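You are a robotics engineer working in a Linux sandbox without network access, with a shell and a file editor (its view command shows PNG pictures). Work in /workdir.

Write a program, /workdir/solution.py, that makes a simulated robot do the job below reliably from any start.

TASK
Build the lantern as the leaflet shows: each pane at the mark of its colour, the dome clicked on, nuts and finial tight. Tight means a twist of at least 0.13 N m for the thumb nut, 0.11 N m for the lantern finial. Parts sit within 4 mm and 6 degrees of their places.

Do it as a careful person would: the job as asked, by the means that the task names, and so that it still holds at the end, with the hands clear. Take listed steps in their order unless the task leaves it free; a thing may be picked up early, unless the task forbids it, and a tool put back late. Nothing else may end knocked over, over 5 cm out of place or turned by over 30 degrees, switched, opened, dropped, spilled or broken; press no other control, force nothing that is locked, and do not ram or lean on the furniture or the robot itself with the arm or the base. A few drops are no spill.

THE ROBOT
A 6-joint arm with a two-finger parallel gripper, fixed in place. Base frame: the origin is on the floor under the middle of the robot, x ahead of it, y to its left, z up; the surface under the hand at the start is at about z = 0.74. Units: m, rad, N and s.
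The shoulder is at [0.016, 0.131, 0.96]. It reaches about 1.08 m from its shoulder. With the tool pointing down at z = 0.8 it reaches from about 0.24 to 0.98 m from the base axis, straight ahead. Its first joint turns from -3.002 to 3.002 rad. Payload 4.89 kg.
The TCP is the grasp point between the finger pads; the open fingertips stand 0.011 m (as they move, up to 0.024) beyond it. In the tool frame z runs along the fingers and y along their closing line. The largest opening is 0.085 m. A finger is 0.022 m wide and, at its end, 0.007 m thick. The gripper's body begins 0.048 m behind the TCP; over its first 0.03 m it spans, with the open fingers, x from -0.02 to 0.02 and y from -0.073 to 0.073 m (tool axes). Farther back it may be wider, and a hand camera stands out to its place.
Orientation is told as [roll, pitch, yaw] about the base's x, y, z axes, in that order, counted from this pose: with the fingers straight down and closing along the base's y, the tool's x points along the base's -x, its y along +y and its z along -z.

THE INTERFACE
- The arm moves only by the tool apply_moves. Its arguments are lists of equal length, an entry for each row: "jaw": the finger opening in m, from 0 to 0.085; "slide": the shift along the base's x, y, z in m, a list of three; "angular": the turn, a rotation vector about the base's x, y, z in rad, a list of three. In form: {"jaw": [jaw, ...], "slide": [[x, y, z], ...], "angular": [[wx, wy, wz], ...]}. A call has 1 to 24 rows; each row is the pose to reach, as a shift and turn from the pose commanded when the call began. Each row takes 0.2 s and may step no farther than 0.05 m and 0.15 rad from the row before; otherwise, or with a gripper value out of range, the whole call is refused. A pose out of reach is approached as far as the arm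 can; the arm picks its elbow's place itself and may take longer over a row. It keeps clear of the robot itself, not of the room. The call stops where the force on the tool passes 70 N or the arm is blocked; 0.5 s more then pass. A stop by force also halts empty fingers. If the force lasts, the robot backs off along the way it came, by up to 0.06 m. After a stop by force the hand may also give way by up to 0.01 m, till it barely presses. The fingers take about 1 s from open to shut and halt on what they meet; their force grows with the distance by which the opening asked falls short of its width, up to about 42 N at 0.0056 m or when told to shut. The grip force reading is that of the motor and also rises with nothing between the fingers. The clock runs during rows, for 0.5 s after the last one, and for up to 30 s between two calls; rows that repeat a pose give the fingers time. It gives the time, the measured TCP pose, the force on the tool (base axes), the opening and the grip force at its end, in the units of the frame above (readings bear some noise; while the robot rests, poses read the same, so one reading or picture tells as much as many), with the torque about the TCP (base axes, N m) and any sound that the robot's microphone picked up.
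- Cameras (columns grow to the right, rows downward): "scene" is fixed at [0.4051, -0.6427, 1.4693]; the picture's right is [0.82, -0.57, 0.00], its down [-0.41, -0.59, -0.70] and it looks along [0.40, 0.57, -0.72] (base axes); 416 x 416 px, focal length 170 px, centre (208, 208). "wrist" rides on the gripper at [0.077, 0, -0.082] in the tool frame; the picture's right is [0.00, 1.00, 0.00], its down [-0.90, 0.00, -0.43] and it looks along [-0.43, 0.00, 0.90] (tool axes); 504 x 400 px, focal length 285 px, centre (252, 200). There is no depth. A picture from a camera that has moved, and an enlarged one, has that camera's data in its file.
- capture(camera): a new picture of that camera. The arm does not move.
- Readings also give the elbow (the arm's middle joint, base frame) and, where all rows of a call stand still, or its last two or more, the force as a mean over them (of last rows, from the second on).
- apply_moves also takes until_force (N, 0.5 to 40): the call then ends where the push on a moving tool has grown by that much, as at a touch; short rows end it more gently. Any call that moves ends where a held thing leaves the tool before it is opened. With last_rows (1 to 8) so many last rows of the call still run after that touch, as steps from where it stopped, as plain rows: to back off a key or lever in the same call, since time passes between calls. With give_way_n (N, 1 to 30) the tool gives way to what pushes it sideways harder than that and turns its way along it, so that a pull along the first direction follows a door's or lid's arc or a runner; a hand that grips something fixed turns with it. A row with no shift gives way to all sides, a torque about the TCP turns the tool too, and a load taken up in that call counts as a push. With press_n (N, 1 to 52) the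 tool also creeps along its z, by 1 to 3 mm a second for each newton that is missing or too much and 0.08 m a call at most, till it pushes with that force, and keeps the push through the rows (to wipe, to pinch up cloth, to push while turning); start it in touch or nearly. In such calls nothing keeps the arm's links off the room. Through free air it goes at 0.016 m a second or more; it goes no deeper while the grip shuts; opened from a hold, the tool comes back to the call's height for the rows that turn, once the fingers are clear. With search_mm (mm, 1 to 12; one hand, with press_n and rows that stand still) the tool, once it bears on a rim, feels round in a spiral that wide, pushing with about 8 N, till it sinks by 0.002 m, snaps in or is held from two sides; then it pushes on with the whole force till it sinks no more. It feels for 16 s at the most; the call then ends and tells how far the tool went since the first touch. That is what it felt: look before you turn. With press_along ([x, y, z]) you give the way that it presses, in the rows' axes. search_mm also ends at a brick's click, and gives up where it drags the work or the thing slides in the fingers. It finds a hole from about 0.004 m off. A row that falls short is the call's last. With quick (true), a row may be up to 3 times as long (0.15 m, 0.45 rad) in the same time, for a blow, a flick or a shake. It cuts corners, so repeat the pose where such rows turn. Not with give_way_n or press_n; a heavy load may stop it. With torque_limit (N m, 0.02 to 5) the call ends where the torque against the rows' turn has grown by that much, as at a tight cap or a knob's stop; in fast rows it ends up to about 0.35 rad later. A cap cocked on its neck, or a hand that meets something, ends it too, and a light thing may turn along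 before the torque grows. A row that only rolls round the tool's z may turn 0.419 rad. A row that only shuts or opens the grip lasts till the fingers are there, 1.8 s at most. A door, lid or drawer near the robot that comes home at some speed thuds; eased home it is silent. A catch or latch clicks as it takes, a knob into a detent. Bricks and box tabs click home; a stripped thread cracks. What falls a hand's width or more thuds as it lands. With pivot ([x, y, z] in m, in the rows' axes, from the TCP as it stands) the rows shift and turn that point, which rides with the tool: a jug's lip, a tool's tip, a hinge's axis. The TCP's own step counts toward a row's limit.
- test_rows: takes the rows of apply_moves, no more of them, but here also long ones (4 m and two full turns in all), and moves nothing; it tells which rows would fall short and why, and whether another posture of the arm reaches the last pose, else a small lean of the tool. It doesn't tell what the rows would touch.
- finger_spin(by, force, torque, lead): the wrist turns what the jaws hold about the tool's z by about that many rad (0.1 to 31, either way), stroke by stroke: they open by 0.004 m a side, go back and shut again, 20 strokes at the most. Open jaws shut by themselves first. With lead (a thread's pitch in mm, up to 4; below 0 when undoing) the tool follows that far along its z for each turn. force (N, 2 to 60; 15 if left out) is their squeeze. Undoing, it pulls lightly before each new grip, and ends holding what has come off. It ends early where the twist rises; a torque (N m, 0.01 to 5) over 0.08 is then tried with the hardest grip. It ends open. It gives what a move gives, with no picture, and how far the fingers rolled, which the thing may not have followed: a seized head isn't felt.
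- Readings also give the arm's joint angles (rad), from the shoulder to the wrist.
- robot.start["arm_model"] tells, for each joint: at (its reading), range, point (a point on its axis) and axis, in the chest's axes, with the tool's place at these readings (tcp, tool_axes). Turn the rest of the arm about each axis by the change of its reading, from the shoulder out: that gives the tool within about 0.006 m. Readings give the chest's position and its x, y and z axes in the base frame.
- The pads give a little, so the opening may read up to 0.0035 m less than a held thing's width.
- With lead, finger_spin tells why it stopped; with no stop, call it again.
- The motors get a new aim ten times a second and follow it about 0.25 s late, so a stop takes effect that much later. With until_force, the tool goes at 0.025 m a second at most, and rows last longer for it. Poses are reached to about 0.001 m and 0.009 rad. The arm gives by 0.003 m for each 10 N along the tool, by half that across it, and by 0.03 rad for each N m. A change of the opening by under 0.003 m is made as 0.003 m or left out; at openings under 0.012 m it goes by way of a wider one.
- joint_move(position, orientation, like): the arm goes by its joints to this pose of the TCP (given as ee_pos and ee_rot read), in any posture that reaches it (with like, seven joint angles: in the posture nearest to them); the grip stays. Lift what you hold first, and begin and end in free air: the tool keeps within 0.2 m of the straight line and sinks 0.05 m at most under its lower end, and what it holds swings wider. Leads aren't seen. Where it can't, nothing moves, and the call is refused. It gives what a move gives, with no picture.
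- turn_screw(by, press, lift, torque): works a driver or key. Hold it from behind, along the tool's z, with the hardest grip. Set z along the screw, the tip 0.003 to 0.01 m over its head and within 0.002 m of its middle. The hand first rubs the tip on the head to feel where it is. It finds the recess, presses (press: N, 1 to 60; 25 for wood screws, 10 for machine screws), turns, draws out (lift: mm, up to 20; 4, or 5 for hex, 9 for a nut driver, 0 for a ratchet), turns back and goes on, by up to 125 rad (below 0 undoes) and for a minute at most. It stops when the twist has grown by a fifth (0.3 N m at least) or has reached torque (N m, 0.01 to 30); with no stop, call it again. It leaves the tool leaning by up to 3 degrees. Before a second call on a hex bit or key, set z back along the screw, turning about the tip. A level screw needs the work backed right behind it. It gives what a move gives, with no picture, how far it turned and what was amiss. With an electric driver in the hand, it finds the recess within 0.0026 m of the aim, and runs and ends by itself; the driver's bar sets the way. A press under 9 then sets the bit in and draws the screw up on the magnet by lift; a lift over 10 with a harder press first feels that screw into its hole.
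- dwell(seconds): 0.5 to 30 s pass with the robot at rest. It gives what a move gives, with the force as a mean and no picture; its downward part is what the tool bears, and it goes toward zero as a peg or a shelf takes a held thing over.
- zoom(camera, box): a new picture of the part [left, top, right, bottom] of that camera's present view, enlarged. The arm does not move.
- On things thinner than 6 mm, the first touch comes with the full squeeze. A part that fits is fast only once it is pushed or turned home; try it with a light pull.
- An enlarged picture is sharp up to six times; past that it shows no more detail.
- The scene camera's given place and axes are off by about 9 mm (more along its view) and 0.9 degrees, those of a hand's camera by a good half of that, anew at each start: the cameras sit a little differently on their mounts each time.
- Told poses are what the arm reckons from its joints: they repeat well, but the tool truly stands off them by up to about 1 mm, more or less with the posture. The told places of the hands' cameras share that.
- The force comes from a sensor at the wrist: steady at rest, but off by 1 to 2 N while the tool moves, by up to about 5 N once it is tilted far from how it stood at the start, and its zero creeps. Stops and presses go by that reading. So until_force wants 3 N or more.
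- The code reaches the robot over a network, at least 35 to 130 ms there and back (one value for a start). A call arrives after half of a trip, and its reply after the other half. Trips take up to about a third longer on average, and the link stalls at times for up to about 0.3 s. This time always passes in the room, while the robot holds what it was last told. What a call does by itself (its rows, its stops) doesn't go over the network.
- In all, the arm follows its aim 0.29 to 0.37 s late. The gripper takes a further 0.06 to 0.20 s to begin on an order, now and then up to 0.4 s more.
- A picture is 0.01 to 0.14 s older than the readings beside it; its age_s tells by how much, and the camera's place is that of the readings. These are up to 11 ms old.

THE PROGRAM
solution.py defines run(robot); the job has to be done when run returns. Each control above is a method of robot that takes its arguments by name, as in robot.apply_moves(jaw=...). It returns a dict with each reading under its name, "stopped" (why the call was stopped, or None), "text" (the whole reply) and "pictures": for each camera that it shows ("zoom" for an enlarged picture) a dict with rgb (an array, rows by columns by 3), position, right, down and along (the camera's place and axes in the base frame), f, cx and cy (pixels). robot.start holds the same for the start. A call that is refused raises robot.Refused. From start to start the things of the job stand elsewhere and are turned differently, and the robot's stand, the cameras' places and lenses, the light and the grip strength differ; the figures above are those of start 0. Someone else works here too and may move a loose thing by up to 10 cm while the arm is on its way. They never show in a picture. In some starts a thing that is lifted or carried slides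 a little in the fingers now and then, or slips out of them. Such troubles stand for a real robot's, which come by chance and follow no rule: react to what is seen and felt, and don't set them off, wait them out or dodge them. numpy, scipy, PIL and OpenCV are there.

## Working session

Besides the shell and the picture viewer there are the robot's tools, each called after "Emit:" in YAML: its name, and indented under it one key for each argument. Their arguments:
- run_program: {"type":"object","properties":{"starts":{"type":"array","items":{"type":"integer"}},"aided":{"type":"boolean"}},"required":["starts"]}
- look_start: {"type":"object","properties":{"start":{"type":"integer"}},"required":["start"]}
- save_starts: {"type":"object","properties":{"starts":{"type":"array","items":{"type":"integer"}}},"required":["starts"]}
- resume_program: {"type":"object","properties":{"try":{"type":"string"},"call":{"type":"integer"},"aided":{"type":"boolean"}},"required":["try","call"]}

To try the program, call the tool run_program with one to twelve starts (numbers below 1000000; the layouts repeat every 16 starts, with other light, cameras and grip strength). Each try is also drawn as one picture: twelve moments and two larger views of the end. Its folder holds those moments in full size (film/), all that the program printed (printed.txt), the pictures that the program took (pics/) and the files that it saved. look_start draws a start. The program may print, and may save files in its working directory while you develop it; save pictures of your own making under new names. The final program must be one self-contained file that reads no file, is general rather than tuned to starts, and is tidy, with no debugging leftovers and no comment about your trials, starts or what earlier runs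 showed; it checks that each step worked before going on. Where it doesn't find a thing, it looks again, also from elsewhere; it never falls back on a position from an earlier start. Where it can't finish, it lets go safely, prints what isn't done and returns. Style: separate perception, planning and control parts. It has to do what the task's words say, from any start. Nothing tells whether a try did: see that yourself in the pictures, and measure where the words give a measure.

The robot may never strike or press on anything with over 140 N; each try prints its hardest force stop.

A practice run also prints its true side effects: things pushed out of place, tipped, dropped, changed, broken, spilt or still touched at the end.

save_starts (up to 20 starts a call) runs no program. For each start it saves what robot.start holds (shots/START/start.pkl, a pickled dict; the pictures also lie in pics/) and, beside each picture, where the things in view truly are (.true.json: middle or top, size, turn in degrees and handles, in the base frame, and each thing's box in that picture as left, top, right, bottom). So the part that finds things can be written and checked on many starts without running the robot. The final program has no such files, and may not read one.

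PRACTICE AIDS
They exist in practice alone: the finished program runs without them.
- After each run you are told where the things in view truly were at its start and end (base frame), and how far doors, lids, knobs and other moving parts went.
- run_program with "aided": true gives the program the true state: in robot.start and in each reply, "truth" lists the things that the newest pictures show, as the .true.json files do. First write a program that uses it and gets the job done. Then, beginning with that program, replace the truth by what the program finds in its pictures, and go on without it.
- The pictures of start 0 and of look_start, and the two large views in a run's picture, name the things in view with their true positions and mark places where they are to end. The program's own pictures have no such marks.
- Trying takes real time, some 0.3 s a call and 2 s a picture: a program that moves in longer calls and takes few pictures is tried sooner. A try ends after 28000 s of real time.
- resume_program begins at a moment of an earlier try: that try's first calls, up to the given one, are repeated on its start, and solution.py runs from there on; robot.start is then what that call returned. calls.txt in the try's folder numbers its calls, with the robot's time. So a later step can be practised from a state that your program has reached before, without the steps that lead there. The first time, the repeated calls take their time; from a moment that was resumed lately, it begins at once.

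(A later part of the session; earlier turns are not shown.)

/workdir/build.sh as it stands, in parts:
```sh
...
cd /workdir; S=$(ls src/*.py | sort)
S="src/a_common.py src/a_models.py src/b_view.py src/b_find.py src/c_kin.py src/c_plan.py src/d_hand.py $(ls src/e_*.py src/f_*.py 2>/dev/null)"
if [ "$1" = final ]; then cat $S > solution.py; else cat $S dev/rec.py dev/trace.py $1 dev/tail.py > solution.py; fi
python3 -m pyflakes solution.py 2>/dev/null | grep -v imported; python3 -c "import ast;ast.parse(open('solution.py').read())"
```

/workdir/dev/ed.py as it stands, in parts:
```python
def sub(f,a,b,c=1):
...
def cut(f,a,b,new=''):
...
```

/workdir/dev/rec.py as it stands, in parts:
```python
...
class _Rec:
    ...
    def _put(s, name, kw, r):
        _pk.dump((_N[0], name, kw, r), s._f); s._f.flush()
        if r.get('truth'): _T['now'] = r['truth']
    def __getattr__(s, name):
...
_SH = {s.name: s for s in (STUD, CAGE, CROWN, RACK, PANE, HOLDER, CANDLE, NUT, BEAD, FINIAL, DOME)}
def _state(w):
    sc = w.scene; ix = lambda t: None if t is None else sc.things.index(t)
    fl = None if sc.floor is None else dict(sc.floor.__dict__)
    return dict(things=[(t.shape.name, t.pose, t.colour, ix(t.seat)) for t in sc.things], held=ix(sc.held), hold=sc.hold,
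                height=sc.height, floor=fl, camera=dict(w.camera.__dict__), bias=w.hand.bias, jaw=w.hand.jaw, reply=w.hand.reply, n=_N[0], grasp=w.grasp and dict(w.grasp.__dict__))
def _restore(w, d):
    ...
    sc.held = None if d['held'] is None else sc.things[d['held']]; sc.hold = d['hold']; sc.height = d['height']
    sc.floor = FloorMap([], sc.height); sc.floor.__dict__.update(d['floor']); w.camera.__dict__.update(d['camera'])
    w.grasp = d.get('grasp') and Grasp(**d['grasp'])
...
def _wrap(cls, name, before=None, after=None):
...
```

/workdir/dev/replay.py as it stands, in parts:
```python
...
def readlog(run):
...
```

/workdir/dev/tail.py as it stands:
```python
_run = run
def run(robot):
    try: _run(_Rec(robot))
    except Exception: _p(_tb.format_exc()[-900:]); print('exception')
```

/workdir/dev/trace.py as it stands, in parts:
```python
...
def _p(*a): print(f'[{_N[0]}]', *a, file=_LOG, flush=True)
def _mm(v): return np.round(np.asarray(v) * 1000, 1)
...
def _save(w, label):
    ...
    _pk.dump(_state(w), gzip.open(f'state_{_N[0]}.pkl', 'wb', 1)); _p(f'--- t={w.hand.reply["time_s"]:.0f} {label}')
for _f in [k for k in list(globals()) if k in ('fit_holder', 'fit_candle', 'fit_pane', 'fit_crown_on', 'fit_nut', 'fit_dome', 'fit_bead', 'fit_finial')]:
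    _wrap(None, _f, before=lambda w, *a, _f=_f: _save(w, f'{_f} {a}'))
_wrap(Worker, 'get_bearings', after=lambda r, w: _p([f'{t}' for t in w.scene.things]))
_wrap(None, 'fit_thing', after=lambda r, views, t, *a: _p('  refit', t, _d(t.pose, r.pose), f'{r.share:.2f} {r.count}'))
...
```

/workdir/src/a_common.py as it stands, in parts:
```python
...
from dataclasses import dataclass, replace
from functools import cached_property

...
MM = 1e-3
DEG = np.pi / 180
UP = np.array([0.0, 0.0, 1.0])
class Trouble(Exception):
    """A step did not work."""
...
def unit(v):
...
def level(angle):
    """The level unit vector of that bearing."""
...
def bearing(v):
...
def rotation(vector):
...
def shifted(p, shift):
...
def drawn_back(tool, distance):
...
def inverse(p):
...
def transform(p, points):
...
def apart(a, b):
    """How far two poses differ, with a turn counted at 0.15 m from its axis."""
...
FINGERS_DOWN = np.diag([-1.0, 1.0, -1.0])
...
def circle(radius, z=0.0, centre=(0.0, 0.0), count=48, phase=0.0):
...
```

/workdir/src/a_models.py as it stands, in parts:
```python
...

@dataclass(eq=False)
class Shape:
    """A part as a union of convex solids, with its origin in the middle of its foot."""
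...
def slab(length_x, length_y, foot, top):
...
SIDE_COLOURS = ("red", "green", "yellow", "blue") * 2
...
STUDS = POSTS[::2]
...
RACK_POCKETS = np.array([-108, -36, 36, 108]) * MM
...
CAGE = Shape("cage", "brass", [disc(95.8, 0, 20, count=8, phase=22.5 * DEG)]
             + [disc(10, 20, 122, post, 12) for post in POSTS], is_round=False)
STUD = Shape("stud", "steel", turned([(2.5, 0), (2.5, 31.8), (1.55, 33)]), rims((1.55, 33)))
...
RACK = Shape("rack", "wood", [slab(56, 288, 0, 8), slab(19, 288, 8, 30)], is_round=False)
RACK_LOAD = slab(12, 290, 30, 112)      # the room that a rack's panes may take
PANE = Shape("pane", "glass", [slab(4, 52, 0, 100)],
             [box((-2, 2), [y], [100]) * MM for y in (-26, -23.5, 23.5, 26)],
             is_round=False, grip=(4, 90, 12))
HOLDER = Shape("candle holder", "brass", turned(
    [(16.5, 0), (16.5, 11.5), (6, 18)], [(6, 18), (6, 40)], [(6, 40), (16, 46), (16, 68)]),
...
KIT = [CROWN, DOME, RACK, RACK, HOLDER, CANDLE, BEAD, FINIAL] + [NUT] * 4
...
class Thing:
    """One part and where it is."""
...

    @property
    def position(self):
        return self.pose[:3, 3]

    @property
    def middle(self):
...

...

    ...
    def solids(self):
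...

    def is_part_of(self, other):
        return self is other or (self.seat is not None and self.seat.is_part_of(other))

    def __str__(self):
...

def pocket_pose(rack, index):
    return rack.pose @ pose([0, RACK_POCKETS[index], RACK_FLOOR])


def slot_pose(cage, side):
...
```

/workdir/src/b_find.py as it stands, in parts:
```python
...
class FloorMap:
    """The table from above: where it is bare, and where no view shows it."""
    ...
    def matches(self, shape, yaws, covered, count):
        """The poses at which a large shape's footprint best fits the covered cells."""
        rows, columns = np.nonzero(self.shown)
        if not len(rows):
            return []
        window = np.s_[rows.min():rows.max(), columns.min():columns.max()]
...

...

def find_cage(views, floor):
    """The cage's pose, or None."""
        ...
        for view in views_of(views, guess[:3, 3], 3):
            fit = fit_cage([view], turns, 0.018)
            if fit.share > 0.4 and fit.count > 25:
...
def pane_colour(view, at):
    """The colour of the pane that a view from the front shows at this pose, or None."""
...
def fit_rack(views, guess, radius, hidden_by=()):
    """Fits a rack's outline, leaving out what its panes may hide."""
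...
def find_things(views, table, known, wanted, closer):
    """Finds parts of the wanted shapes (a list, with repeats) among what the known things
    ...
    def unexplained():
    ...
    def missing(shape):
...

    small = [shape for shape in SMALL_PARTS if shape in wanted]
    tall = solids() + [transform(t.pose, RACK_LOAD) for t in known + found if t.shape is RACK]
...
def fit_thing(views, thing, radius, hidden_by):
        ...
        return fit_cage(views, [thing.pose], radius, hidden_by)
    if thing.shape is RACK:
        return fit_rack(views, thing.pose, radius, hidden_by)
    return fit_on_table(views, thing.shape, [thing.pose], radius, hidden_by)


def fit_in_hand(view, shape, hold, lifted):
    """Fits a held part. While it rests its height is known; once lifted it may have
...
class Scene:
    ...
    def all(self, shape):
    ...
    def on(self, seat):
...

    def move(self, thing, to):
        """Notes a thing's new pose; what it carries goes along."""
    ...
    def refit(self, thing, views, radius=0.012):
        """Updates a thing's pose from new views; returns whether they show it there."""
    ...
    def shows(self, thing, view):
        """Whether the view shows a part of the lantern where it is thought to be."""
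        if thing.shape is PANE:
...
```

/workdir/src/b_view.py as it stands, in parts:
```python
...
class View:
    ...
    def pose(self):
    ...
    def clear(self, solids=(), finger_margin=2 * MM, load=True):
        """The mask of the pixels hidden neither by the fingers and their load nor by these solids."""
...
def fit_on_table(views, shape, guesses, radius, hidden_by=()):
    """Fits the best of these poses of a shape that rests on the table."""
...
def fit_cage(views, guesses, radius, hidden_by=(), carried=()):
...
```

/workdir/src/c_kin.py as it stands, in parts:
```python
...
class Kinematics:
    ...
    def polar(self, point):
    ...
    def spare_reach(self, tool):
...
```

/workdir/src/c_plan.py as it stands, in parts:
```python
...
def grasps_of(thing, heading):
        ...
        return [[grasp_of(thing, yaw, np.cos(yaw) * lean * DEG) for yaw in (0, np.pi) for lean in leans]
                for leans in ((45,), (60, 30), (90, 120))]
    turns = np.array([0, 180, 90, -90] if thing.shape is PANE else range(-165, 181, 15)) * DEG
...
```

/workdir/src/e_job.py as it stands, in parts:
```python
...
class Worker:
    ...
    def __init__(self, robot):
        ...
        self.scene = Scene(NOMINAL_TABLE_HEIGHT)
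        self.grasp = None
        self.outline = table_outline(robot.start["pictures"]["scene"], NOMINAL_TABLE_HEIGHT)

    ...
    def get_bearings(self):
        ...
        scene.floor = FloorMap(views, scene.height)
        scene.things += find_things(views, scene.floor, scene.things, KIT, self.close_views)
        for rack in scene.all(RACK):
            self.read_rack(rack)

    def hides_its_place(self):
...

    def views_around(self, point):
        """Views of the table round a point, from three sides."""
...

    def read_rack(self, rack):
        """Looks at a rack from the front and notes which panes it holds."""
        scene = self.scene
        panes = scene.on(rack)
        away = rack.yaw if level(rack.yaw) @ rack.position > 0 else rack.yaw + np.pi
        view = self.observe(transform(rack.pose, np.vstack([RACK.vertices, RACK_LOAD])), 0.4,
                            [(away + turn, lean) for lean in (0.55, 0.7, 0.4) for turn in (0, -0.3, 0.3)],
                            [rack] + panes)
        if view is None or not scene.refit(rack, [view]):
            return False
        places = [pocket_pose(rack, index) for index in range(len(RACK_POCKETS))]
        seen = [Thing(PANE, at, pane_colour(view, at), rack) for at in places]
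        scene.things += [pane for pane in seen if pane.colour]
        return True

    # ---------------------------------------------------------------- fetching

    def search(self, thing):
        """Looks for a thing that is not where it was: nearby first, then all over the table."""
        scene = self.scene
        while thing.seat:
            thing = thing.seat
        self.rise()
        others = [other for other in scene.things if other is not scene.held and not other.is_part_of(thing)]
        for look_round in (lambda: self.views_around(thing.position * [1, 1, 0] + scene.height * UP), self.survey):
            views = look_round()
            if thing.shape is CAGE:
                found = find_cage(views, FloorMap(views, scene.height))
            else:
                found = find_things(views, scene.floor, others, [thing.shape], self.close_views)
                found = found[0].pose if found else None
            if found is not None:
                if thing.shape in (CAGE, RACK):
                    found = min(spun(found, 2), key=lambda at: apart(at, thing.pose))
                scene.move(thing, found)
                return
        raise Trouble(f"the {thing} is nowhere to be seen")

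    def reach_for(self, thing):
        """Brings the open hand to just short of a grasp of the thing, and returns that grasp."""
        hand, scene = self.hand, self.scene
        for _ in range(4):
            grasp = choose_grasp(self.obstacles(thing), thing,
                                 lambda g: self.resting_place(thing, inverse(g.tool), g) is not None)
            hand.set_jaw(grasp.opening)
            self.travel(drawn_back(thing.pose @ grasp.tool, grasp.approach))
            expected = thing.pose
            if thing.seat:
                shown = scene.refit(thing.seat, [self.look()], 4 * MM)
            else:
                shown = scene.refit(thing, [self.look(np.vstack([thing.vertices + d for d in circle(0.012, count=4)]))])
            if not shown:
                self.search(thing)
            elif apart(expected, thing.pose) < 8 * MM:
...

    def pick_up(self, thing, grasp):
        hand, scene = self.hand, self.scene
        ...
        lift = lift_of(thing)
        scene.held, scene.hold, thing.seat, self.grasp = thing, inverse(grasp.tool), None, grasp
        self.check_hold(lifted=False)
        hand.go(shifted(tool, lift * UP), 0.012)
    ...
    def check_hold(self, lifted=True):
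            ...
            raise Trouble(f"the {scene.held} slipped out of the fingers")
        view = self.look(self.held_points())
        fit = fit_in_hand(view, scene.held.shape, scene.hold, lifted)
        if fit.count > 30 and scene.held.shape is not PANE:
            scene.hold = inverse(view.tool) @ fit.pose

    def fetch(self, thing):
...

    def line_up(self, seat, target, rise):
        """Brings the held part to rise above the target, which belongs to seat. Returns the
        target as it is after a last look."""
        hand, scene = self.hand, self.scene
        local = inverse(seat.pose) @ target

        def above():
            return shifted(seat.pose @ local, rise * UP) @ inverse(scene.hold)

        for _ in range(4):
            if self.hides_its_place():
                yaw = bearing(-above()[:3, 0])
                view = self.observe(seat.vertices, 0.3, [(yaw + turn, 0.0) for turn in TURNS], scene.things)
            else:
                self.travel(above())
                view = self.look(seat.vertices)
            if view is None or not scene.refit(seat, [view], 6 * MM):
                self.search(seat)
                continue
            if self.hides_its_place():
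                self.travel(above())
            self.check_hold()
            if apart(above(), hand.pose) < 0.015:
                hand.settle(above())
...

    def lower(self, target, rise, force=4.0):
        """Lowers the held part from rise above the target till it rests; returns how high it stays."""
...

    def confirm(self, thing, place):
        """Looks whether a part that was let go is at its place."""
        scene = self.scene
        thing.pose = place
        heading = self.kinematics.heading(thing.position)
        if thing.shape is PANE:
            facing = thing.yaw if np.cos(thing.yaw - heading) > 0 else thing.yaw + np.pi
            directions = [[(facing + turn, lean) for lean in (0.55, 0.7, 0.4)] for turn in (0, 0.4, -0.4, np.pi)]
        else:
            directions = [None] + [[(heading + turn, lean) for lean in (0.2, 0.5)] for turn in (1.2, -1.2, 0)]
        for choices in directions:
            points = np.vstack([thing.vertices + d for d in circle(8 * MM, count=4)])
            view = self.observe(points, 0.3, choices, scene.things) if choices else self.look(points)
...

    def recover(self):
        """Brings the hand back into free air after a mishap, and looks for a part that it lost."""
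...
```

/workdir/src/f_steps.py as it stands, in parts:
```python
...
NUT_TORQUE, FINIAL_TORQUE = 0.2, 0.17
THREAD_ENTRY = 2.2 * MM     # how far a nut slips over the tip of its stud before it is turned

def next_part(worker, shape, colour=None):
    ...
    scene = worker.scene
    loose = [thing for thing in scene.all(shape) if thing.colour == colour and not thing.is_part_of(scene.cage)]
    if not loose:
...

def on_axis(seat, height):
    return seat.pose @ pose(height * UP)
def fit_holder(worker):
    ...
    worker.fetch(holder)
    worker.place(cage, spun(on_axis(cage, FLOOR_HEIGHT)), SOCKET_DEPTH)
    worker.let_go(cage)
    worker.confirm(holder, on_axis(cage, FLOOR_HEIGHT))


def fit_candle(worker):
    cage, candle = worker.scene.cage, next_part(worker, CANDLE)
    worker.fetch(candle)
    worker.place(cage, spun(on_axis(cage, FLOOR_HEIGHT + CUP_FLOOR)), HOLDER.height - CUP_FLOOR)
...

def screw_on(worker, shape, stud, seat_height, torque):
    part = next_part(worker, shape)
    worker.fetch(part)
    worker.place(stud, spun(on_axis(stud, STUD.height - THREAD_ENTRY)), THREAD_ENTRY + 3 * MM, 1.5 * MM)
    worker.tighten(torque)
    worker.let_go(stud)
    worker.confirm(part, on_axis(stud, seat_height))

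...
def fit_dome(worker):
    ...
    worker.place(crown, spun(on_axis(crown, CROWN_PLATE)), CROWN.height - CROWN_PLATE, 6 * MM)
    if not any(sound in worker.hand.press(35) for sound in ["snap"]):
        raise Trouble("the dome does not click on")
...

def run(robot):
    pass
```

View /workdir/dev/v.png

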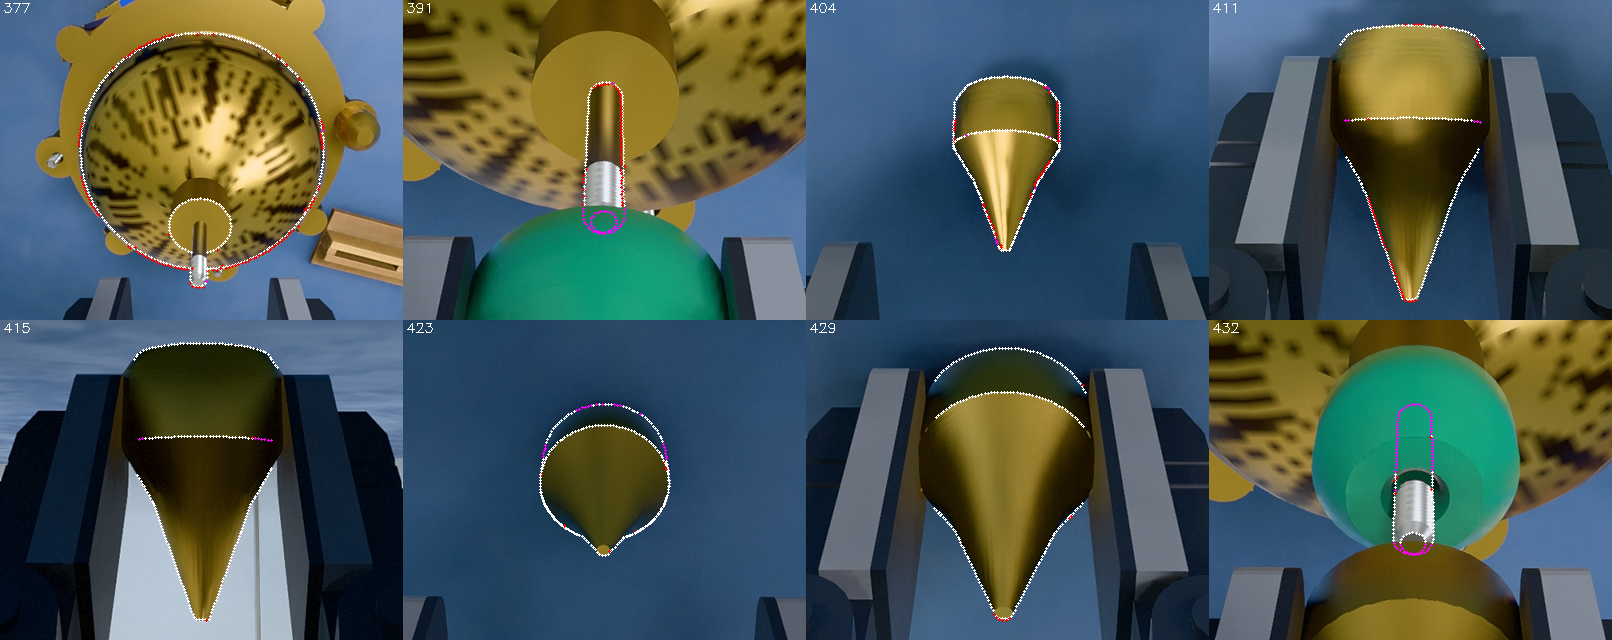

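```bash
cd /workdir/dev && python3 - <<'EOF'
from ed import *
cut('e_job.py','    def line_up(','    def lower(','''    def line_up(self, seat, target, rise):
        """Brings the held part to rise above the target, which belongs to seat. Returns the
        target as it is after a last look."""
        scene = self.scene
        local = inverse(seat.pose) @ target

        def above(more=0.0):
            return shifted(seat.pose @ local, (rise + more) * UP) @ inverse(scene.hold)

        for _ in range(4):
            if self.hides_its_place():
                yaw = bearing(-above()[:3, 0])
                view = self.observe(seat.vertices, 0.3, [(yaw + turn, 0.0) for turn in TURNS], scene.things)
            else:
                self.travel(self.kinematics.drawn_in(above(0.012), MM))
                view = self.look(surround(seat, 6 * MM))
            if self.sight(seat, view, 6 * MM):
                self.travel(above())
                self.check_hold()
                return seat.pose @ local
        raise Trouble(f"the {seat} does not stay put")

''')
cut('e_job.py','    def reach_for(','    def pick_up(','''    def sight(self, thing, view, radius):
        """Updates a thing's pose from this view, or else from other sides, or else by a
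        search. Returns whether it is about where it was thought to be."""
        expected = thing.pose
        if (view and self.scene.refit(thing, [view], radius)
                or any(self.scene.refit(thing, [other]) for other in self.side_views(thing))):
            return apart(expected, thing.pose) < 8 * MM
        self.search(thing)
        return False

    def reach_for(self, thing):
        """Brings the open hand to just short of a grasp of the thing, and returns that grasp."""
        for _ in range(4):
            grasp = choose_grasp(self.obstacles(thing), thing,
                                 lambda g: self.resting_place(thing, inverse(g.tool), g) is not None)
            self.hand.set_jaw(grasp.opening)
            self.travel(drawn_back(thing.pose @ grasp.tool, grasp.approach))
            if thing.seat:
                there = self.sight(thing.seat, self.look(), 4 * MM)
            else:
                there = self.sight(thing, self.look(surround(thing, 0.012)), 0.012)
            if there and self.hand.jaw == grasp.opening:
                if apart(self.hand.pose, drawn_back(thing.pose @ grasp.tool, grasp.approach)) > 0.012:
                    self.travel(drawn_back(thing.pose @ grasp.tool, grasp.approach))
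                return grasp
        raise Trouble(f"the {thing} does not stay put")

''')
sub('e_job.py','if there and self.hand.jaw == grasp.opening:','if there:')
sub('e_job.py','''    def views_around(''','''    def side_views(self, thing):
        """Enlarged views of a thing, one after another from different sides."""
        heading = self.kinematics.heading(thing.position)
        if thing.shape is PANE:
            facing = thing.yaw if np.cos(thing.yaw - heading) > 0 else thing.yaw + np.pi
            sides = [[(facing + turn, lean) for lean in (0.55, 0.7, 0.4)] for turn in (0, 0.4, -0.4, np.pi)]
        else:
            sides = [[(heading + side * turn, lean) for lean in (0.1, 0.4, 0.65) for turn in (1.2, 0.5)]
                     for side in (1, -1)]
        for directions in sides:
            view = self.observe(surround(thing, 0.012), 0.22 + 1.2 * thing.shape.radius, directions,
                                [other for other in self.scene.things if other.root is thing.root])
            if view:
                yield view

    def views_around(''')
sub('e_job.py','''        while thing.seat:
            thing = thing.seat
''','''        thing = thing.root
''')
sub('a_models.py','''    def is_part_of(self, other):
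        return self is other or (self.seat is not None and self.seat.is_part_of(other))
''','''    @property
    def root(self):
        """The thing on the table that carries this one, or this one itself."""
        return self.seat.root if self.seat else self
''')
sub('e_job.py','not other.is_part_of(thing)','other.root is not thing')
sub('f_steps.py','not thing.is_part_of(scene.cage)','thing.root is not scene.cage')
sub('a_models.py','''def pocket_pose(''','''def surround(thing, margin):
    """Points round a thing, that far from it."""
    return np.vstack([thing.vertices + shift for shift in circle(margin, count=4)])


def pocket_pose(''')
cut('e_job.py','    def confirm(','    def recover(','''    def confirm(self, thing, place):
        """Looks whether a part that was let go is at its place."""
        scene = self.scene
        thing.pose = place
        if thing.shape is not PANE and scene.shows(thing, self.look(surround(thing, 8 * MM))):
            return
        if not any(scene.shows(thing, view) for view in self.side_views(thing)):
            thing.seat = None
            self.search(thing)
            raise Trouble(f"the {thing} is not at its place")

''')
cut('f_steps.py','def run(',None,'''STEPS = ([("candle holder", fit_holder), ("candle", fit_candle)]
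         + [(f"{SIDE_COLOURS[side]} pane", partial(fit_pane, side=side)) for side in (3, 2, 1, 0, 7, 6, 5, 4)]
         + [("crown", fit_crown_on)]
         + [(f"thumb nut {index + 1}", partial(fit_nut, index=index)) for index in range(len(STUDS))]
         + [("dome", fit_dome), ("bead", fit_bead), ("finial", fit_finial)])


def persist(worker, step, tries=4):
    """Does a step; after a mishap it clears up and tries again."""
    for _ in range(tries - 1):
        try:
            return step(worker)
        except Trouble:
            worker.recover()
    return step(worker)


def build(worker, steps):
    while steps:
        persist(worker, steps[0][1])
        steps.pop(0)
    worker.rise()


def run(robot):
    worker = Worker(robot)
    worker.get_bearings()
    build(worker, list(STEPS))
''')
sub('a_common.py','import cached_property','import cached_property, partial')
s=open('trace.py').read()
i=s.index("for _f in [k for k");j=s.index("_wrap(Worker, 'get_bearings'")
s=s[:i]+"_wrap(None, 'persist', before=lambda w, step: _save(w, str([(k, n) for k, (n, f) in enumerate(STEPS) if f is step])))\n"+s[j:]
open('trace.py','w').write(s)
open('tail.py','w').write('''_run = run
def run(robot):
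    try: _run(_Rec(robot)); _p('END')
    except Exception: _p(''.join(l for l in _tb.format_exc().splitlines(True) if not l.startswith('    '))[-700:]); print('exception')
''')
EOF
cat > tr.sh <<'EOF'
#!/bin/bash
# short trace of the last batch: tr.sh [pattern] [run prefix]
cd /workdir/runs; P=${2:-$(ls | tail -1 | cut -d_ -f1)}
for d in ${P}*; do echo "== $d: $(grep -- '---' $d/trace.txt | tail -1)"; grep -E "${1:-TROUBLE|END|Error|stop:|False|heard|line }" $d/trace.txt | cut -c1-170 | grep -v 'spin False' | head -${3:-25}; done
EOF
chmod +x tr.sh; cd ..; ./build.sh
```

```text
(no output)
```

Emit:
run_program:
  starts: [20,2]
  aided: true

```text
start 20: the program ran to its end; ended at 436 s after 242 calls; force stops 0; side effects: none; picture: runs/022_start20/film.png
truly, at the start (base frame, m): lantern cage middle [0.553, 0.26, 0.807], turned -87.0 degrees; lantern pane middle [0.629, 0.654, 0.798], turned 3.0 degrees; lantern pane middle [0.632, 0.582, 0.798], turned 3.0 degrees; lantern pane middle [0.636, 0.51, 0.798], turned 3.0 degrees; lantern pane middle [0.639, 0.438, 0.798], turned 3.0 degrees; lantern pane middle [0.767, 0.553, 0.798], turned 20.0 degrees; lantern pane middle [0.792, 0.485, 0.798], turned 20.0 degrees; lantern pane middle [0.816, 0.417, 0.798], turned 20.0 degrees; lantern pane middle [0.841, 0.349, 0.798], turned 20.0 degrees; candle holder middle [0.493, 0.407, 0.774], turned 68.0 degrees; short candle middle [0.731, 0.097, 0.769], turned -133.0 degrees; lantern crown middle [0.534, 0.013, 0.75], turned 136.0 degrees; lantern bead middle [0.919, -0.147, 0.752], turned 34.0 degrees; thumb nut middle [0.578, -0.158, 0.751], turned -13.0 degrees; thumb nut middle [0.765, -0.245, 0.751], turned 37.0 degrees; thumb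 nut middle [0.676, -0.162, 0.751], turned 140.0 degrees
truly, at the end (base frame, m): lantern cage middle [0.553, 0.26, 0.807], turned -87.0 degrees; lantern pane middle [0.629, 0.654, 0.798], turned 3.0 degrees; lantern pane middle [0.549, 0.334, 0.81], turned -87.0 degrees; lantern pane middle [0.479, 0.255, 0.81], turned 3.0 degrees; lantern pane middle [0.767, 0.552, 0.798], turned 20.0 degrees; lantern pane middle [0.792, 0.485, 0.798], turned 20.0 degrees; lantern pane middle [0.816, 0.417, 0.798], turned 20.0 degrees; lantern pane middle [0.497, 0.309, 0.81], turned 138.0 degrees; candle holder middle [0.553, 0.26, 0.794], turned 30.0 degrees; short candle middle [0.552, 0.259, 0.839], turned -114.0 degrees; lantern crown middle [0.534, 0.013, 0.75], turned 136.0 degrees; lantern dome middle [0.869, -0.046, 0.804], turned 6.0 degrees; pane holder middle [0.634, 0.546, 0.755], turned -87.0 degrees; pane holder middle [0.804, 0.451, 0.755], turned -70.0 degrees
exception

start 2: the program ran to its end; ended at 1611 s after 484 calls; force stops 0; side effects: none; picture: runs/022_start2/film.png
truly, at the start (base frame, m): lantern cage middle [0.378, 0.447, 0.807], turned -51.0 degrees; lantern pane middle [0.157, 0.752, 0.798], turned 30.0 degrees; lantern pane middle [0.193, 0.69, 0.798], turned 30.0 degrees; lantern pane middle [0.229, 0.627, 0.798], turned 30.0 degrees; lantern pane middle [0.265, 0.565, 0.798], turned 30.0 degrees; lantern pane middle [0.2, 0.85, 0.798], turned 70.0 degrees; lantern pane middle [0.268, 0.826, 0.798], turned 70.0 degrees; lantern pane middle [0.335, 0.801, 0.798], turned 70.0 degrees; lantern pane middle [0.403, 0.777, 0.798], turned 70.0 degrees; candle holder middle [0.559, 0.557, 0.774], turned 61.0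 degrees; short candle middle [0.487, 0.599, 0.769], turned 58.0 degrees; lantern crown middle [0.569, 0.258, 0.75], turned -59.0 degrees; lantern bead middle [0.556, 0.475, 0.752], turned 5.0 degrees; lantern dome middle [0.769, 0.46, 0.804], turned -53.0 degrees; lantern finial middle [0.659, 0.392, 0.752], turned 98.0 degrees; pane holder middle [0.211, 0.658, 0.755], turned -60.0 degrees
truly, at the end (base frame, m): lantern cage middle [0.377, 0.447, 0.807], turned -50.0 degrees; lantern pane middle [0.371, 0.373, 0.81], turned -95.0 degrees; lantern pane middle [0.32, 0.398, 0.81], turned 40.0 degrees; lantern pane middle [0.425, 0.39, 0.81], turned 130.0 degrees; lantern crown middle [0.376, 0.447, 0.872], turned -140.0 degrees; lantern bead middle [0.377, 0.448, 0.974], turned -15.0 degrees; thumb nut middle [0.305, 0.484, 0.878], turned 40.0 degrees; thumb nut middle [0.449, 0.409, 0.878], turned 126.0 degrees; thumb nut middle [0.339, 0.375, 0.878], turned 95.0 degrees; thumb nut middle [0.415, 0.518, 0.878], turned -133.0 degrees; lantern dome middle [0.376, 0.447, 0.931], turned -43.0 degrees; lantern finial middle [0.376, 0.447, 1.004], turned 117.0 degrees; pane holder middle [0.211, 0.658, 0.755], turned -60.0 degrees
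```

```bash
cd /workdir; dev/tr.sh
```

```text
== 022_start2: [444] --- t=1380 [(17, 'finial')]
[421]     heard  snap
[484] END
== 022_start20: [200] --- t=376 [(6, 'blue pane')]
[211] TROUBLE a part slipped out of the fingers
[242] TROUBLE the blue pane is nowhere to be seen
[242] "solution.py", line 1485, in go
  File "solution.py", line 1480, in follow
  File "solution.py", line 1463, in run
  File "solution.py", line 2078, in f
  File "solution.py", line 1458, in call
  File "solution.py", line 2120, in run
  File "solution.py", line 2034, in run
  File "solution.py", line 2026, in build
  File "solution.py", line 2078, in f
  File "solution.py", line 2020, in persist
  File "solution.py", line 1907, in recover
  File "solution.py", line 1711, in search
```

```bash
cd /workdir/runs && ls -l --time-style=full-iso 022_start2/state_* 022_start20/state_* 022_*/trace.txt | awk '{print $7,$9}' | cut -c1-8,19- | sort | tr '\n' ' '; grep -vE "true-held" 022_start2/trace.txt | cut -c1-110 | awk 'NR<22 || NR>75' | grep -v "r\[.*\] 0.[89]\|spin False" | head -90
```

```text
17:40:23 022_start2/state_55.pkl 17:40:44 022_start2/state_76.pkl 17:40:53 022_start20/state_66.pkl 17:41:06 022_start2/state_98.pkl 17:41:18 022_start20/state_88.pkl 17:41:42 022_start20/state_107.pkl 17:41:46 022_start2/state_121.pkl 17:42:29 022_start20/state_132.pkl 17:42:30 022_start2/state_144.pkl 17:43:03 022_start20/state_153.pkl 17:43:09 022_start2/state_167.pkl 17:43:38 022_start20/state_177.pkl 17:43:41 022_start2/state_190.pkl 17:44:16 022_start20/state_200.pkl 17:44:23 022_start2/state_215.pkl 17:45:03 022_start20/trace.txt 17:45:04 022_start2/state_239.pkl 17:45:48 022_start2/state_263.pkl 17:46:30 022_start2/state_287.pkl 17:46:56 022_start2/state_309.pkl 17:50:22 022_start2/state_334.pkl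 17:53:53 022_start2/state_357.pkl 17:57:19 022_start2/state_380.pkl 18:01:09 022_start2/state_403.pkl 18:01:46 022_start2/state_425.pkl 18:02:11 022_start2/state_444.pkl 18:06:22 022_start2/trace.txt [53]   refit rack [-0.4  0.1  0. ] r[ 0.  0. -0.] 1.00 133
[55]   refit rack [-0.8 -1.9  0. ] r[0.  0.  0.2] 1.00 134
[55] ['cage', 'stud', 'stud', 'stud', 'stud', 'crown', 'dome', 'rack', 'rack', 'bead', 'candle', 'thumb nut', 
[55] --- t=108 [(0, 'candle holder')]
[55]   grasp candle holder [0.56  0.557 0.741] lean 0 w 32
[73]   lower 0.2 [0.3 0.1 0.4]
[76]   shows candle holder True
[76] --- t=140 [(1, 'candle')]
[76]   grasp candle [0.487 0.599 0.741] lean 0 w 20
[79]   refit candle [0.2 0.5 0. ] r[0. 0. 0.] 1.00 254
[95]   lower 0.2 [ 0.  -0.3  0.5]
[98]   refit candle [-0.2 -0.4  0. ] r[0. 0. 0.] 1.00 226
[98]   shows candle True
[259]   lower -0.6 [ 0.2 -0.1  0.5]
[263]   shows green pane True
[263] --- t=482 [(9, 'red pane')]
[263]   grasp red pane [0.335 0.801 0.749] lean 0 w 4
[273]   hold pane [-0.2 -0.4  0. ] r[-0.  0.  0.] 0.63 95 w4.1
[278]   hold pane [-0.  -0.2  4. ] r[-0.  0.  0.] 0.73 111 w4.1
[283]   lower -0.1 [ 0.  -0.4  0.6]
[287]   shows red pane True
[287] --- t=526 [(10, 'crown')]
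[287]   grasp crown [0.569 0.258 0.741] lean 0 w 5
[300]   refit cage [-0.1  0.   0. ] r[ 0.  0. -0.] 0.73 126
[306]   lower -0.3 [ 0.  -0.1 -2.5]
[309]   shows crown True
[309] --- t=561 [(11, 'thumb nut 1')]
[309]   grasp thumb nut [0.629 0.11  0.741] lean 0 w 20
[323]   refit stud [ 0.2 -0.2  0. ] r[0. 0. 0.] 1.00 61
[328]   lower -0.9 [-0.8  0.  -0.3]
[331]   spin True 2.478 the twist at the wrist rose to the torque asked for [305.3 484.6 896.9] [0.04, -0.07, 
[334]   shows thumb nut True
[334] --- t=748 [(12, 'thumb nut 2')]
[334]   grasp thumb nut [0.734 0.19  0.741] lean 0 w 20
[351]   lower -2.0 [-0.7 -0.2  0.9]
[354]   spin True 2.339 the twist at the wrist rose to the torque asked for [339.2 373.8 895.1] [0.01, -0.01, 
[357]   shows thumb nut True
[357] --- t=933 [(13, 'thumb nut 3')]
[357]   grasp thumb nut [0.78  0.092 0.741] lean 0 w 20
[374]   lower -2.5 [-0.7  0.   0. ]
[377]   spin True 2.339 the twist at the wrist rose to the torque asked for [449.2 408.3 894.8] [0.03, 0.0, 0.
[380]   shows thumb nut True
[380] --- t=1119 [(14, 'thumb nut 4')]
[380]   grasp thumb nut [0.841 0.334 0.741] lean 0 w 20
[397]   lower -2.3 [-0.9 -1.3  0.5]
[400]   spin True 3.159 the twist at the wrist rose to the torque asked for [414.7 518.1 894. ] [0.04, 0.04, 0
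[403]   shows thumb nut True
[403] --- t=1312 [(15, 'dome')]
[403]   grasp dome [0.769 0.459 0.741] lean 0 w 22
[412]   hold dome [-0.1 -0.1 -0.1] r[ 0.   0.2 -0. ] 0.75 211 w21.5
[417]   hold dome [ 0.4 -0.1 -0.4] r[ 0.   0.2 -0. ] 0.67 189 w21.5
[420]   lower 1.5 [-0.1  0.2 -1.4]
[421]     heard  snap
[422]   press (35,) {} ' snap' [377.  447.2 966.8] [-1.06  1.92  3.27]
[425]   refit dome [-0.4  0.1  0. ] r[0. 0. 0.] 0.64 192
[425]   shows dome True
[425] --- t=1350 [(16, 'bead')]
[425]   grasp bead [0.556 0.474 0.741] lean 0 w 28
[441]   lower 0.6 [0.  0.1 1.3]
[444]   shows bead True
[444] --- t=1380 [(17, 'finial')]
[444]   grasp finial [0.666 0.375 0.753] lean 45 w 24
[460]   lower -0.1 [-0.7 -3.8  0.2]
[462]   grasp finial [0.74  0.318 0.741] lean 0 w 24
[478]   lower -1.5 [-0.2  0.1  0.2]
[481]   spin True 3.962 the twist at the wrist rose to the torque asked for [ 376.4  446.8 1016.8] [-0.02, -0.
[484]   shows finial True
[484] END
```

```bash
cd /workdir/dev && python3 t_calls.py 022_start20 205 213 100; python3 - <<'EOF'
from replay import *
log=readlog('022_start20')
for n,name,kw,r in log:
    if 208<=n<=216: print(n,[(t['centre'],t['tilt']) for t in r.get('truth') or [] if 'lantern pane'==t['name'] and t['centre'][0]>.7])
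EOF
```

```text
205 2r jaw22 [-0.4  0.2 -0.5]  [767.3 552.1 881.5] F [0.0, 0.0, 0.0] T [-0.01, 0.02, 0.01] w22.1 
206 9r jaw22 [ -0.2   0.2 -31.6] {'until_force': 6.0} [767.1 552.9 849.8] F [0.3, 0.2, -0.3] T [-0.04, 0.05, 0.01] w22.1 
207 4r jaw22 [-0.  -0.6  0.1]  [767.1 552.8 849.9] F [-0.2, 0.3, -0.6] T [-0.05, -0.01, 0.0] w22.1 
208 2r jaw22 [-0.  -0.5  0. ]  [766.6 551.8 849.8] F [0.1, 0.1, 0.2] T [-0.02, 0.02, 0.0] w22.1 
209 2r jaw0 [0. 0. 0.]  [766.6 551.9 849.7] F [0.1, 0.2, 0.1] T [-0.03, 0.02, 0.0] w4.0 
210 zoom
211 6r jaw0 [ 0.6  0.4 34. ]  [766.9 552.  884.1] F [-0.3, 0.1, -0.8] T [-0.03, -0.02, -0.01] w0.0 stopped in row 6: the held thing left the tool; the commanded pose is now the measured one
212 7r jaw0 [-20.5 -16.  115.9]  [ 746.9  536.  1000. ] F [0.6, 0.5, -0.4] T [-0.09, 0.12, -0.01] w0.0 
213 9r jaw0 [ -18.2 -129.5  105.1]  [ 728.3  406.6 1104.9] F [0.1, 0.1, -0.6] T [-0.01, 0.02, -0.02] w0.0 
208 [([0.767, 0.553, 0.798], 0), ([0.792, 0.485, 0.798], 0), ([0.816, 0.417, 0.798], 0)]
209 [([0.767, 0.552, 0.798], 0), ([0.792, 0.485, 0.798], 0), ([0.816, 0.417, 0.798], 0)]
210 [([0.767, 0.552, 0.798], 0), ([0.792, 0.485, 0.798], 0), ([0.816, 0.417, 0.798], 0)]
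211 [([0.767, 0.552, 0.798], 0), ([0.792, 0.485, 0.798], 0), ([0.816, 0.417, 0.798], 0)]
212 [([0.767, 0.552, 0.798], 0), ([0.792, 0.485, 0.798], 0), ([0.816, 0.417, 0.798], 0)]
213 [([0.767, 0.552, 0.798], 0), ([0.792, 0.485, 0.798], 0), ([0.816, 0.417, 0.798], 0)]
214 [([0.767, 0.552, 0.798], 0), ([0.792, 0.485, 0.798], 0), ([0.816, 0.417, 0.798], 0)]
215 [([0.767, 0.552, 0.798], 0), ([0.792, 0.485, 0.798], 0), ([0.816, 0.417, 0.798], 0)]
216 [([0.767, 0.552, 0.798], 0), ([0.792, 0.485, 0.798], 0), ([0.816, 0.417, 0.798], 0)]
```

```bash
cd /workdir/dev && python3 - <<'EOF'
from ed import *
sub('f_steps.py','THREAD_ENTRY = 2.2 * MM ','THREAD_ENTRY = 4.3 * MM ')
sub('f_steps.py','THREAD_ENTRY + 3 * MM, 1.5 * MM)','THREAD_ENTRY + MM, 2.7 * MM)')
sub('e_job.py','''        view = self.look(self.held_points())
        fit = fit_in_hand(view, scene.held.shape, scene.hold, lifted)
        if fit.count > 30 and scene.held.shape is not PANE:
            scene.hold = inverse(view.tool) @ fit.pose
''','''        if scene.held.shape is not PANE:    # seen edge on, a pane tells little
            view = self.look(self.held_points())
            fit = fit_in_hand(view, scene.held.shape, scene.hold, lifted)
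            if fit.share > 0.5 and fit.count > 30:
                scene.hold = inverse(view.tool) @ fit.pose
''')
sub('e_job.py','''        scene.held, scene.hold, thing.seat, self.grasp = thing, inverse(grasp.tool), None, grasp
''','''        self.grasp, self.taken_from = grasp, thing.seat
        scene.held, scene.hold, thing.seat = thing, inverse(grasp.tool), None
''')
sub('e_job.py','''        self.grasp = None
''','''        self.grasp = None           # how the held part was taken
        self.taken_from = None      # and what carried it before
''')
cut('e_job.py','    def recover(',None,'''    def drag(self, seat, shift):
        """Slides seat over the table by the held part, which is plugged into it."""
        before = self.hand.pose
        self.hand.feel(shifted(before, shift), 25.0, 3 * MM)
        self.hand.go(shifted(self.hand.pose, -unit(shift) * MM))
        self.scene.move(seat, shifted(seat.pose, self.hand.pose[:3, 3] - before[:3, 3]))

    # ---------------------------------------------------------------- mishaps

    def find_dropped(self):
        """Finds the part that slipped out: where it was taken from, or else below the hand."""
        scene = self.scene
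        thing, left_at = scene.held, self.hand.pose @ scene.hold
        scene.held = None
        self.rise()
        if np.linalg.norm((left_at[:3, 3] - thing.position)[:2]) < 0.03:
            thing.seat = self.taken_from
            if any(scene.shows(thing, view) for view in self.side_views(thing)):
                return
        thing.pose, thing.seat = left_at, None
        self.search(thing)

    def recover(self):
        """Brings the hand back into free air after a mishap."""
        if self.scene.held is None:
            if self.hand.jaw == 0 and self.hand.width > 2 * MM:
                self.hand.set_jaw(min(self.hand.width + 0.014, 0.085))
        elif not self.is_holding():
            self.find_dropped()
        self.rise()

    def retire(self):
        """Sets down what is still held and lifts the hand clear."""
        if self.is_holding():
            self.rise()
            self.set_down(self.grasp)
        self.rise()


''')
cut('e_job.py','    def search(','    def sight(','''    def search(self, thing):
        """Looks for a thing that is not where it was: nearby first, then all over the table.
        If it is not found it is forgotten."""
        scene = self.scene
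        thing = thing.root
        self.rise()
        others = [other for other in scene.things if other is not scene.held and other.root is not thing]
        for look_round in (lambda: self.views_around(thing.position * [1, 1, 0] + scene.height * UP), self.survey):
            views = look_round()
            if thing.shape is CAGE:
                found = find_cage(views, FloorMap(views, scene.height), scene.carried(thing))
            else:
                found = find_things(views, scene.floor, others, [thing.shape], self.close_views)
                found = found[0].pose if found else None
            if found is not None:
                if thing.shape in (CAGE, RACK):
                    found = min(spun(found, 2), key=lambda at: apart(at, thing.pose))
                scene.move(thing, found)
                return
        if thing.shape is not CAGE:
            scene.things = [other for other in scene.things if other.root is not thing]
        raise Trouble(f"the {thing} is nowhere to be seen")

    def take_stock(self, views):
        """Finds the parts that are not known yet, and reads the racks."""
        scene = self.scene
        lacking = list(KIT)
        for thing in scene.things:
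            if thing.shape in lacking:
                lacking.remove(thing.shape)
        scene.things += find_things(views, scene.floor, scene.things, lacking, self.close_views)
        if len(scene.all(PANE)) < len(SIDE_COLOURS):
            for rack in scene.all(RACK):
                self.read_rack(rack)

''')
sub('e_job.py','''        scene.things += find_things(views, scene.floor, scene.things, KIT, self.close_views)
        for rack in scene.all(RACK):
            self.read_rack(rack)
''','''        self.take_stock(views)
''')
cut('e_job.py','    def read_rack(','    # ------','''    def read_rack(self, rack):
        """Looks at a rack from the front and notes which panes it holds."""
        scene = self.scene
        away = rack.yaw if level(rack.yaw) @ rack.position > 0 else rack.yaw + np.pi
        for turns in ((0, -0.3, 0.3), (0.5, -0.5, np.pi)):
            view = self.observe(transform(rack.pose, np.vstack([RACK.vertices, RACK_LOAD])), 0.4,
                                [(away + turn, lean) for lean in (0.55, 0.7, 0.4) for turn in turns],
                                [rack] + scene.on(rack))
            if view and scene.refit(rack, [view]):
                places = [pocket_pose(rack, index) for index in range(len(RACK_POCKETS))]
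                seen = [Thing(PANE, at, pane_colour(view, at), rack) for at in places]
                scene.things = [t for t in scene.things if t.seat is not rack] + [t for t in seen if t.colour]
                return

''')
sub('b_find.py','''    def move(self''','''    def carried(self, thing):
        """The solids of all that a thing carries, in its frame."""
        return [transform(inverse(thing.pose), solid) for other in self.things
                if other.root is thing and other is not thing for solid in other.solids]

    def move(self''')
sub('b_find.py','def find_cage(views, floor):','def find_cage(views, floor, carried=()):')
sub('b_find.py','fit = fit_cage([view], turns, 0.018)','fit = fit_cage([view], turns, 0.018, carried=carried)')
sub('b_find.py','''        """Whether the view shows a part of the lantern where it is thought to be."""''','''        """Whether the view shows a thing where it is thought to be."""''')
sub('b_find.py','''    small = [shape for''','''    for guess in floor.matches(FLAT_PANE, np.arange(0, 180, 5) * DEG, unexplained(), 3 * missing(PANE)):
        fit = fit_on_table(closer(guess[:3, 3]), FLAT_PANE, [guess], 0.012, solids())
        if fit.share > 0.55 and missing(PANE):
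            found.append(Thing(PANE, fit.pose @ PANE_LYING_FLAT))

    small = [shape for''')
sub('a_models.py','HOLDER = Shape(','''FLAT_PANE = Shape("pane", "glass", [slab(100, 52, 3.7, 4)], is_round=False)
PANE_LYING_FLAT = pose([-50 * MM, 0, 2 * MM], rotation([0, 90 * DEG, 0]))
HOLDER = Shape(''')
sub('b_find.py','''        if not len(rows):
            return []''','''        if not len(rows) or not count:
            return []''')
sub('b_find.py','''    if thing.shape is RACK:
        return fit_rack(views, thing.pose, radius, hidden_by)
''','''    if thing.shape is RACK:
        return fit_rack(views, thing.pose, radius, hidden_by)
    if thing.shape is PANE:
        fit = fit_on_table(views, FLAT_PANE, [thing.pose @ inverse(PANE_LYING_FLAT)], radius, hidden_by)
        return replace(fit, pose=fit.pose @ PANE_LYING_FLAT)
''')
sub('b_find.py','''        if thing.shape is PANE:
            return pane_colour''','''        if thing.shape is PANE and thing.upright:
            return pane_colour''')
sub('e_job.py','''        if thing.shape is PANE:
            facing''','''        if thing.shape is PANE and thing.upright:
            facing''')
sub('c_plan.py','''                for leans in ((45,), (60, 30), (90, 120))]''','''                for leans in (((90, 75), (60, 105)) if thing.shape is PANE else ((45,), (60, 30), (90, 120)))]''')
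sub('c_plan.py','''@dataclass
class Grasp:''','''def shift_into_reach(kinematics, scene):
    """The shortest clear slide of the cage that lets the fingers work on all of it from above."""
    cage = scene.cage
    work = [transform(slot_pose(cage, side), 0.22 * UP) for side in range(len(SIDE_COLOURS))]
    work += [transform(cage.pose, point) for point in [stud + 0.19 * UP for stud in STUDS] + [0.31 * UP]]
    others = Obstacles(kinematics, scene, [thing for thing in scene.things if thing.root is cage])
    inward = kinematics.polar(cage.position)[1] + np.pi
    for distance in np.arange(0, 0.1, 4 * MM):
        for turn in np.array([0, 15, -15, 30, -30, 45, -45]) * DEG:
            shift = distance * level(inward + turn)
            if (min(kinematics.spare_reach(pose(point + shift, FINGERS_DOWN)) for point in work) > 4 * MM
                    and (distance == 0 or others.distance(transform(cage.pose, CAGE.surface) + shift) > 8 * MM)):
                return shift
    return np.zeros(3)


@dataclass
class Grasp:''')
sub('f_steps.py','''SOCKET_DEPTH)
    worker.let_go(cage)
''','''SOCKET_DEPTH)
    shift = shift_into_reach(worker.kinematics, worker.scene)
    if shift.any():
        worker.drag(cage, shift)
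    worker.let_go(cage)
    if shift.any():
        worker.sight(cage, None, 0.012)
''')
cut('f_steps.py','    loose = [thing','def on_axis','''    for looked in (False, True):
        loose = [t for t in scene.all(shape) if t.colour == colour and t.root is not scene.cage]
        if loose:
            return min(loose, key=lambda t: (t is not scene.held, worker.kinematics.polar(t.position)[0]))
        if not looked:
            worker.rise()
            worker.take_stock(worker.survey())
    raise Trouble(f"no {shape.name} is to be seen")


''')
sub('f_steps.py','''    if not any(sound in worker.hand.press(35) for sound in ["snap"]):''','''    if "snap" not in worker.hand.press(35):''')
cut('f_steps.py','def persist(',None,'''def persist(worker, step, tries=5):
    """Does a step; after a mishap it clears up and tries again."""
    for attempt in range(1, tries + 1):
        try:
            if attempt > 1:
                worker.recover()
            return step(worker)
        except Trouble:
            if attempt == tries:
                raise


def build(worker, steps):
    while steps:
        persist(worker, steps[0][1])
        steps.pop(0)
    worker.rise()


def run(robot):
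    worker = Worker(robot)
    persist(worker, Worker.get_bearings, 2)
    build(worker, list(STEPS))
''')
s=open('trace.py').read()
s=s.replace("before=lambda w, step: _save","before=lambda w, step, *a: _save")
s+='''
def _truth_all(r, w, *a):
    for t in w.scene.things:
        if t.shape is STUD: continue
        key = {'candle': 'short candle', 'rack': 'pane holder'}.get(t.shape.name, t.shape.name)
        c = [q for q in _T.get('all', {}).values() if q['name'].endswith(key)]
        if c and min(np.linalg.norm((q['centre'] - t.middle)[:2]) for q in c) > 0.006: _p('  WRONG', t, t.middle.round(3))
_wrap(Worker, 'get_bearings', after=_truth_all)
_wrap(Worker, 'search', before=lambda w, t: _p('  SEARCH', t), after=lambda r, w, t: _p('  found', t, t.position.round(3), 'upright', t.upright))
_wrap(Worker, 'drag', after=lambda r, w, s, shift: _p('  DRAG', _mm(shift), w.hand.force))
'''
s=s.replace("""_p([f'{t}' for t in w.scene.things])""","""_p('KIT', len(w.scene.things) - 5, 'of 20')""")
open('trace.py','w').write(s)
s=open('rec.py').read()
s=s.replace("        if r.get('truth'): _T['now'] = r['truth']","        if r.get('truth'): _T['now'] = r['truth']; _T.setdefault('all', {}).update({(t['name'], tuple(t['centre'])): t for t in r['truth']})")
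s=s.replace("grasp=w.grasp and dict(w.grasp.__dict__))","grasp=w.grasp and dict(w.grasp.__dict__))").replace("def _state(w):\n","def _state(w):\n")
s=s.replace("    sc.floor = FloorMap([], sc.height); sc.floor.__dict__.update(d['floor']);","    sc.floor = FloorMap([], sc.height); sc.floor.__dict__.update(d['floor'] or {});")
open('rec.py','w').write(s)
open('nospin.py','w').write('''
def screw_on(worker, shape, stud, seat_height, torque):
    part = next_part(worker, shape)
    worker.fetch(part)
    worker.place(stud, spun(on_axis(stud, STUD.height - THREAD_ENTRY)), THREAD_ENTRY + MM, 2.7 * MM)
    worker.let_go(stud)
''')
s=open('tr.sh').read().replace('TROUBLE|END|Error|stop:|False|heard|line ','TROUBLE|END|Error|stop:|False|heard  [^s]|WRONG|SEARCH|found|DRAG|KIT [01]|lean [1-9].*w [^2]')
open('tr.sh','w').write(s)
EOF
cd ..; ./build.sh dev/nospin.py
```

```text
(no output)
```

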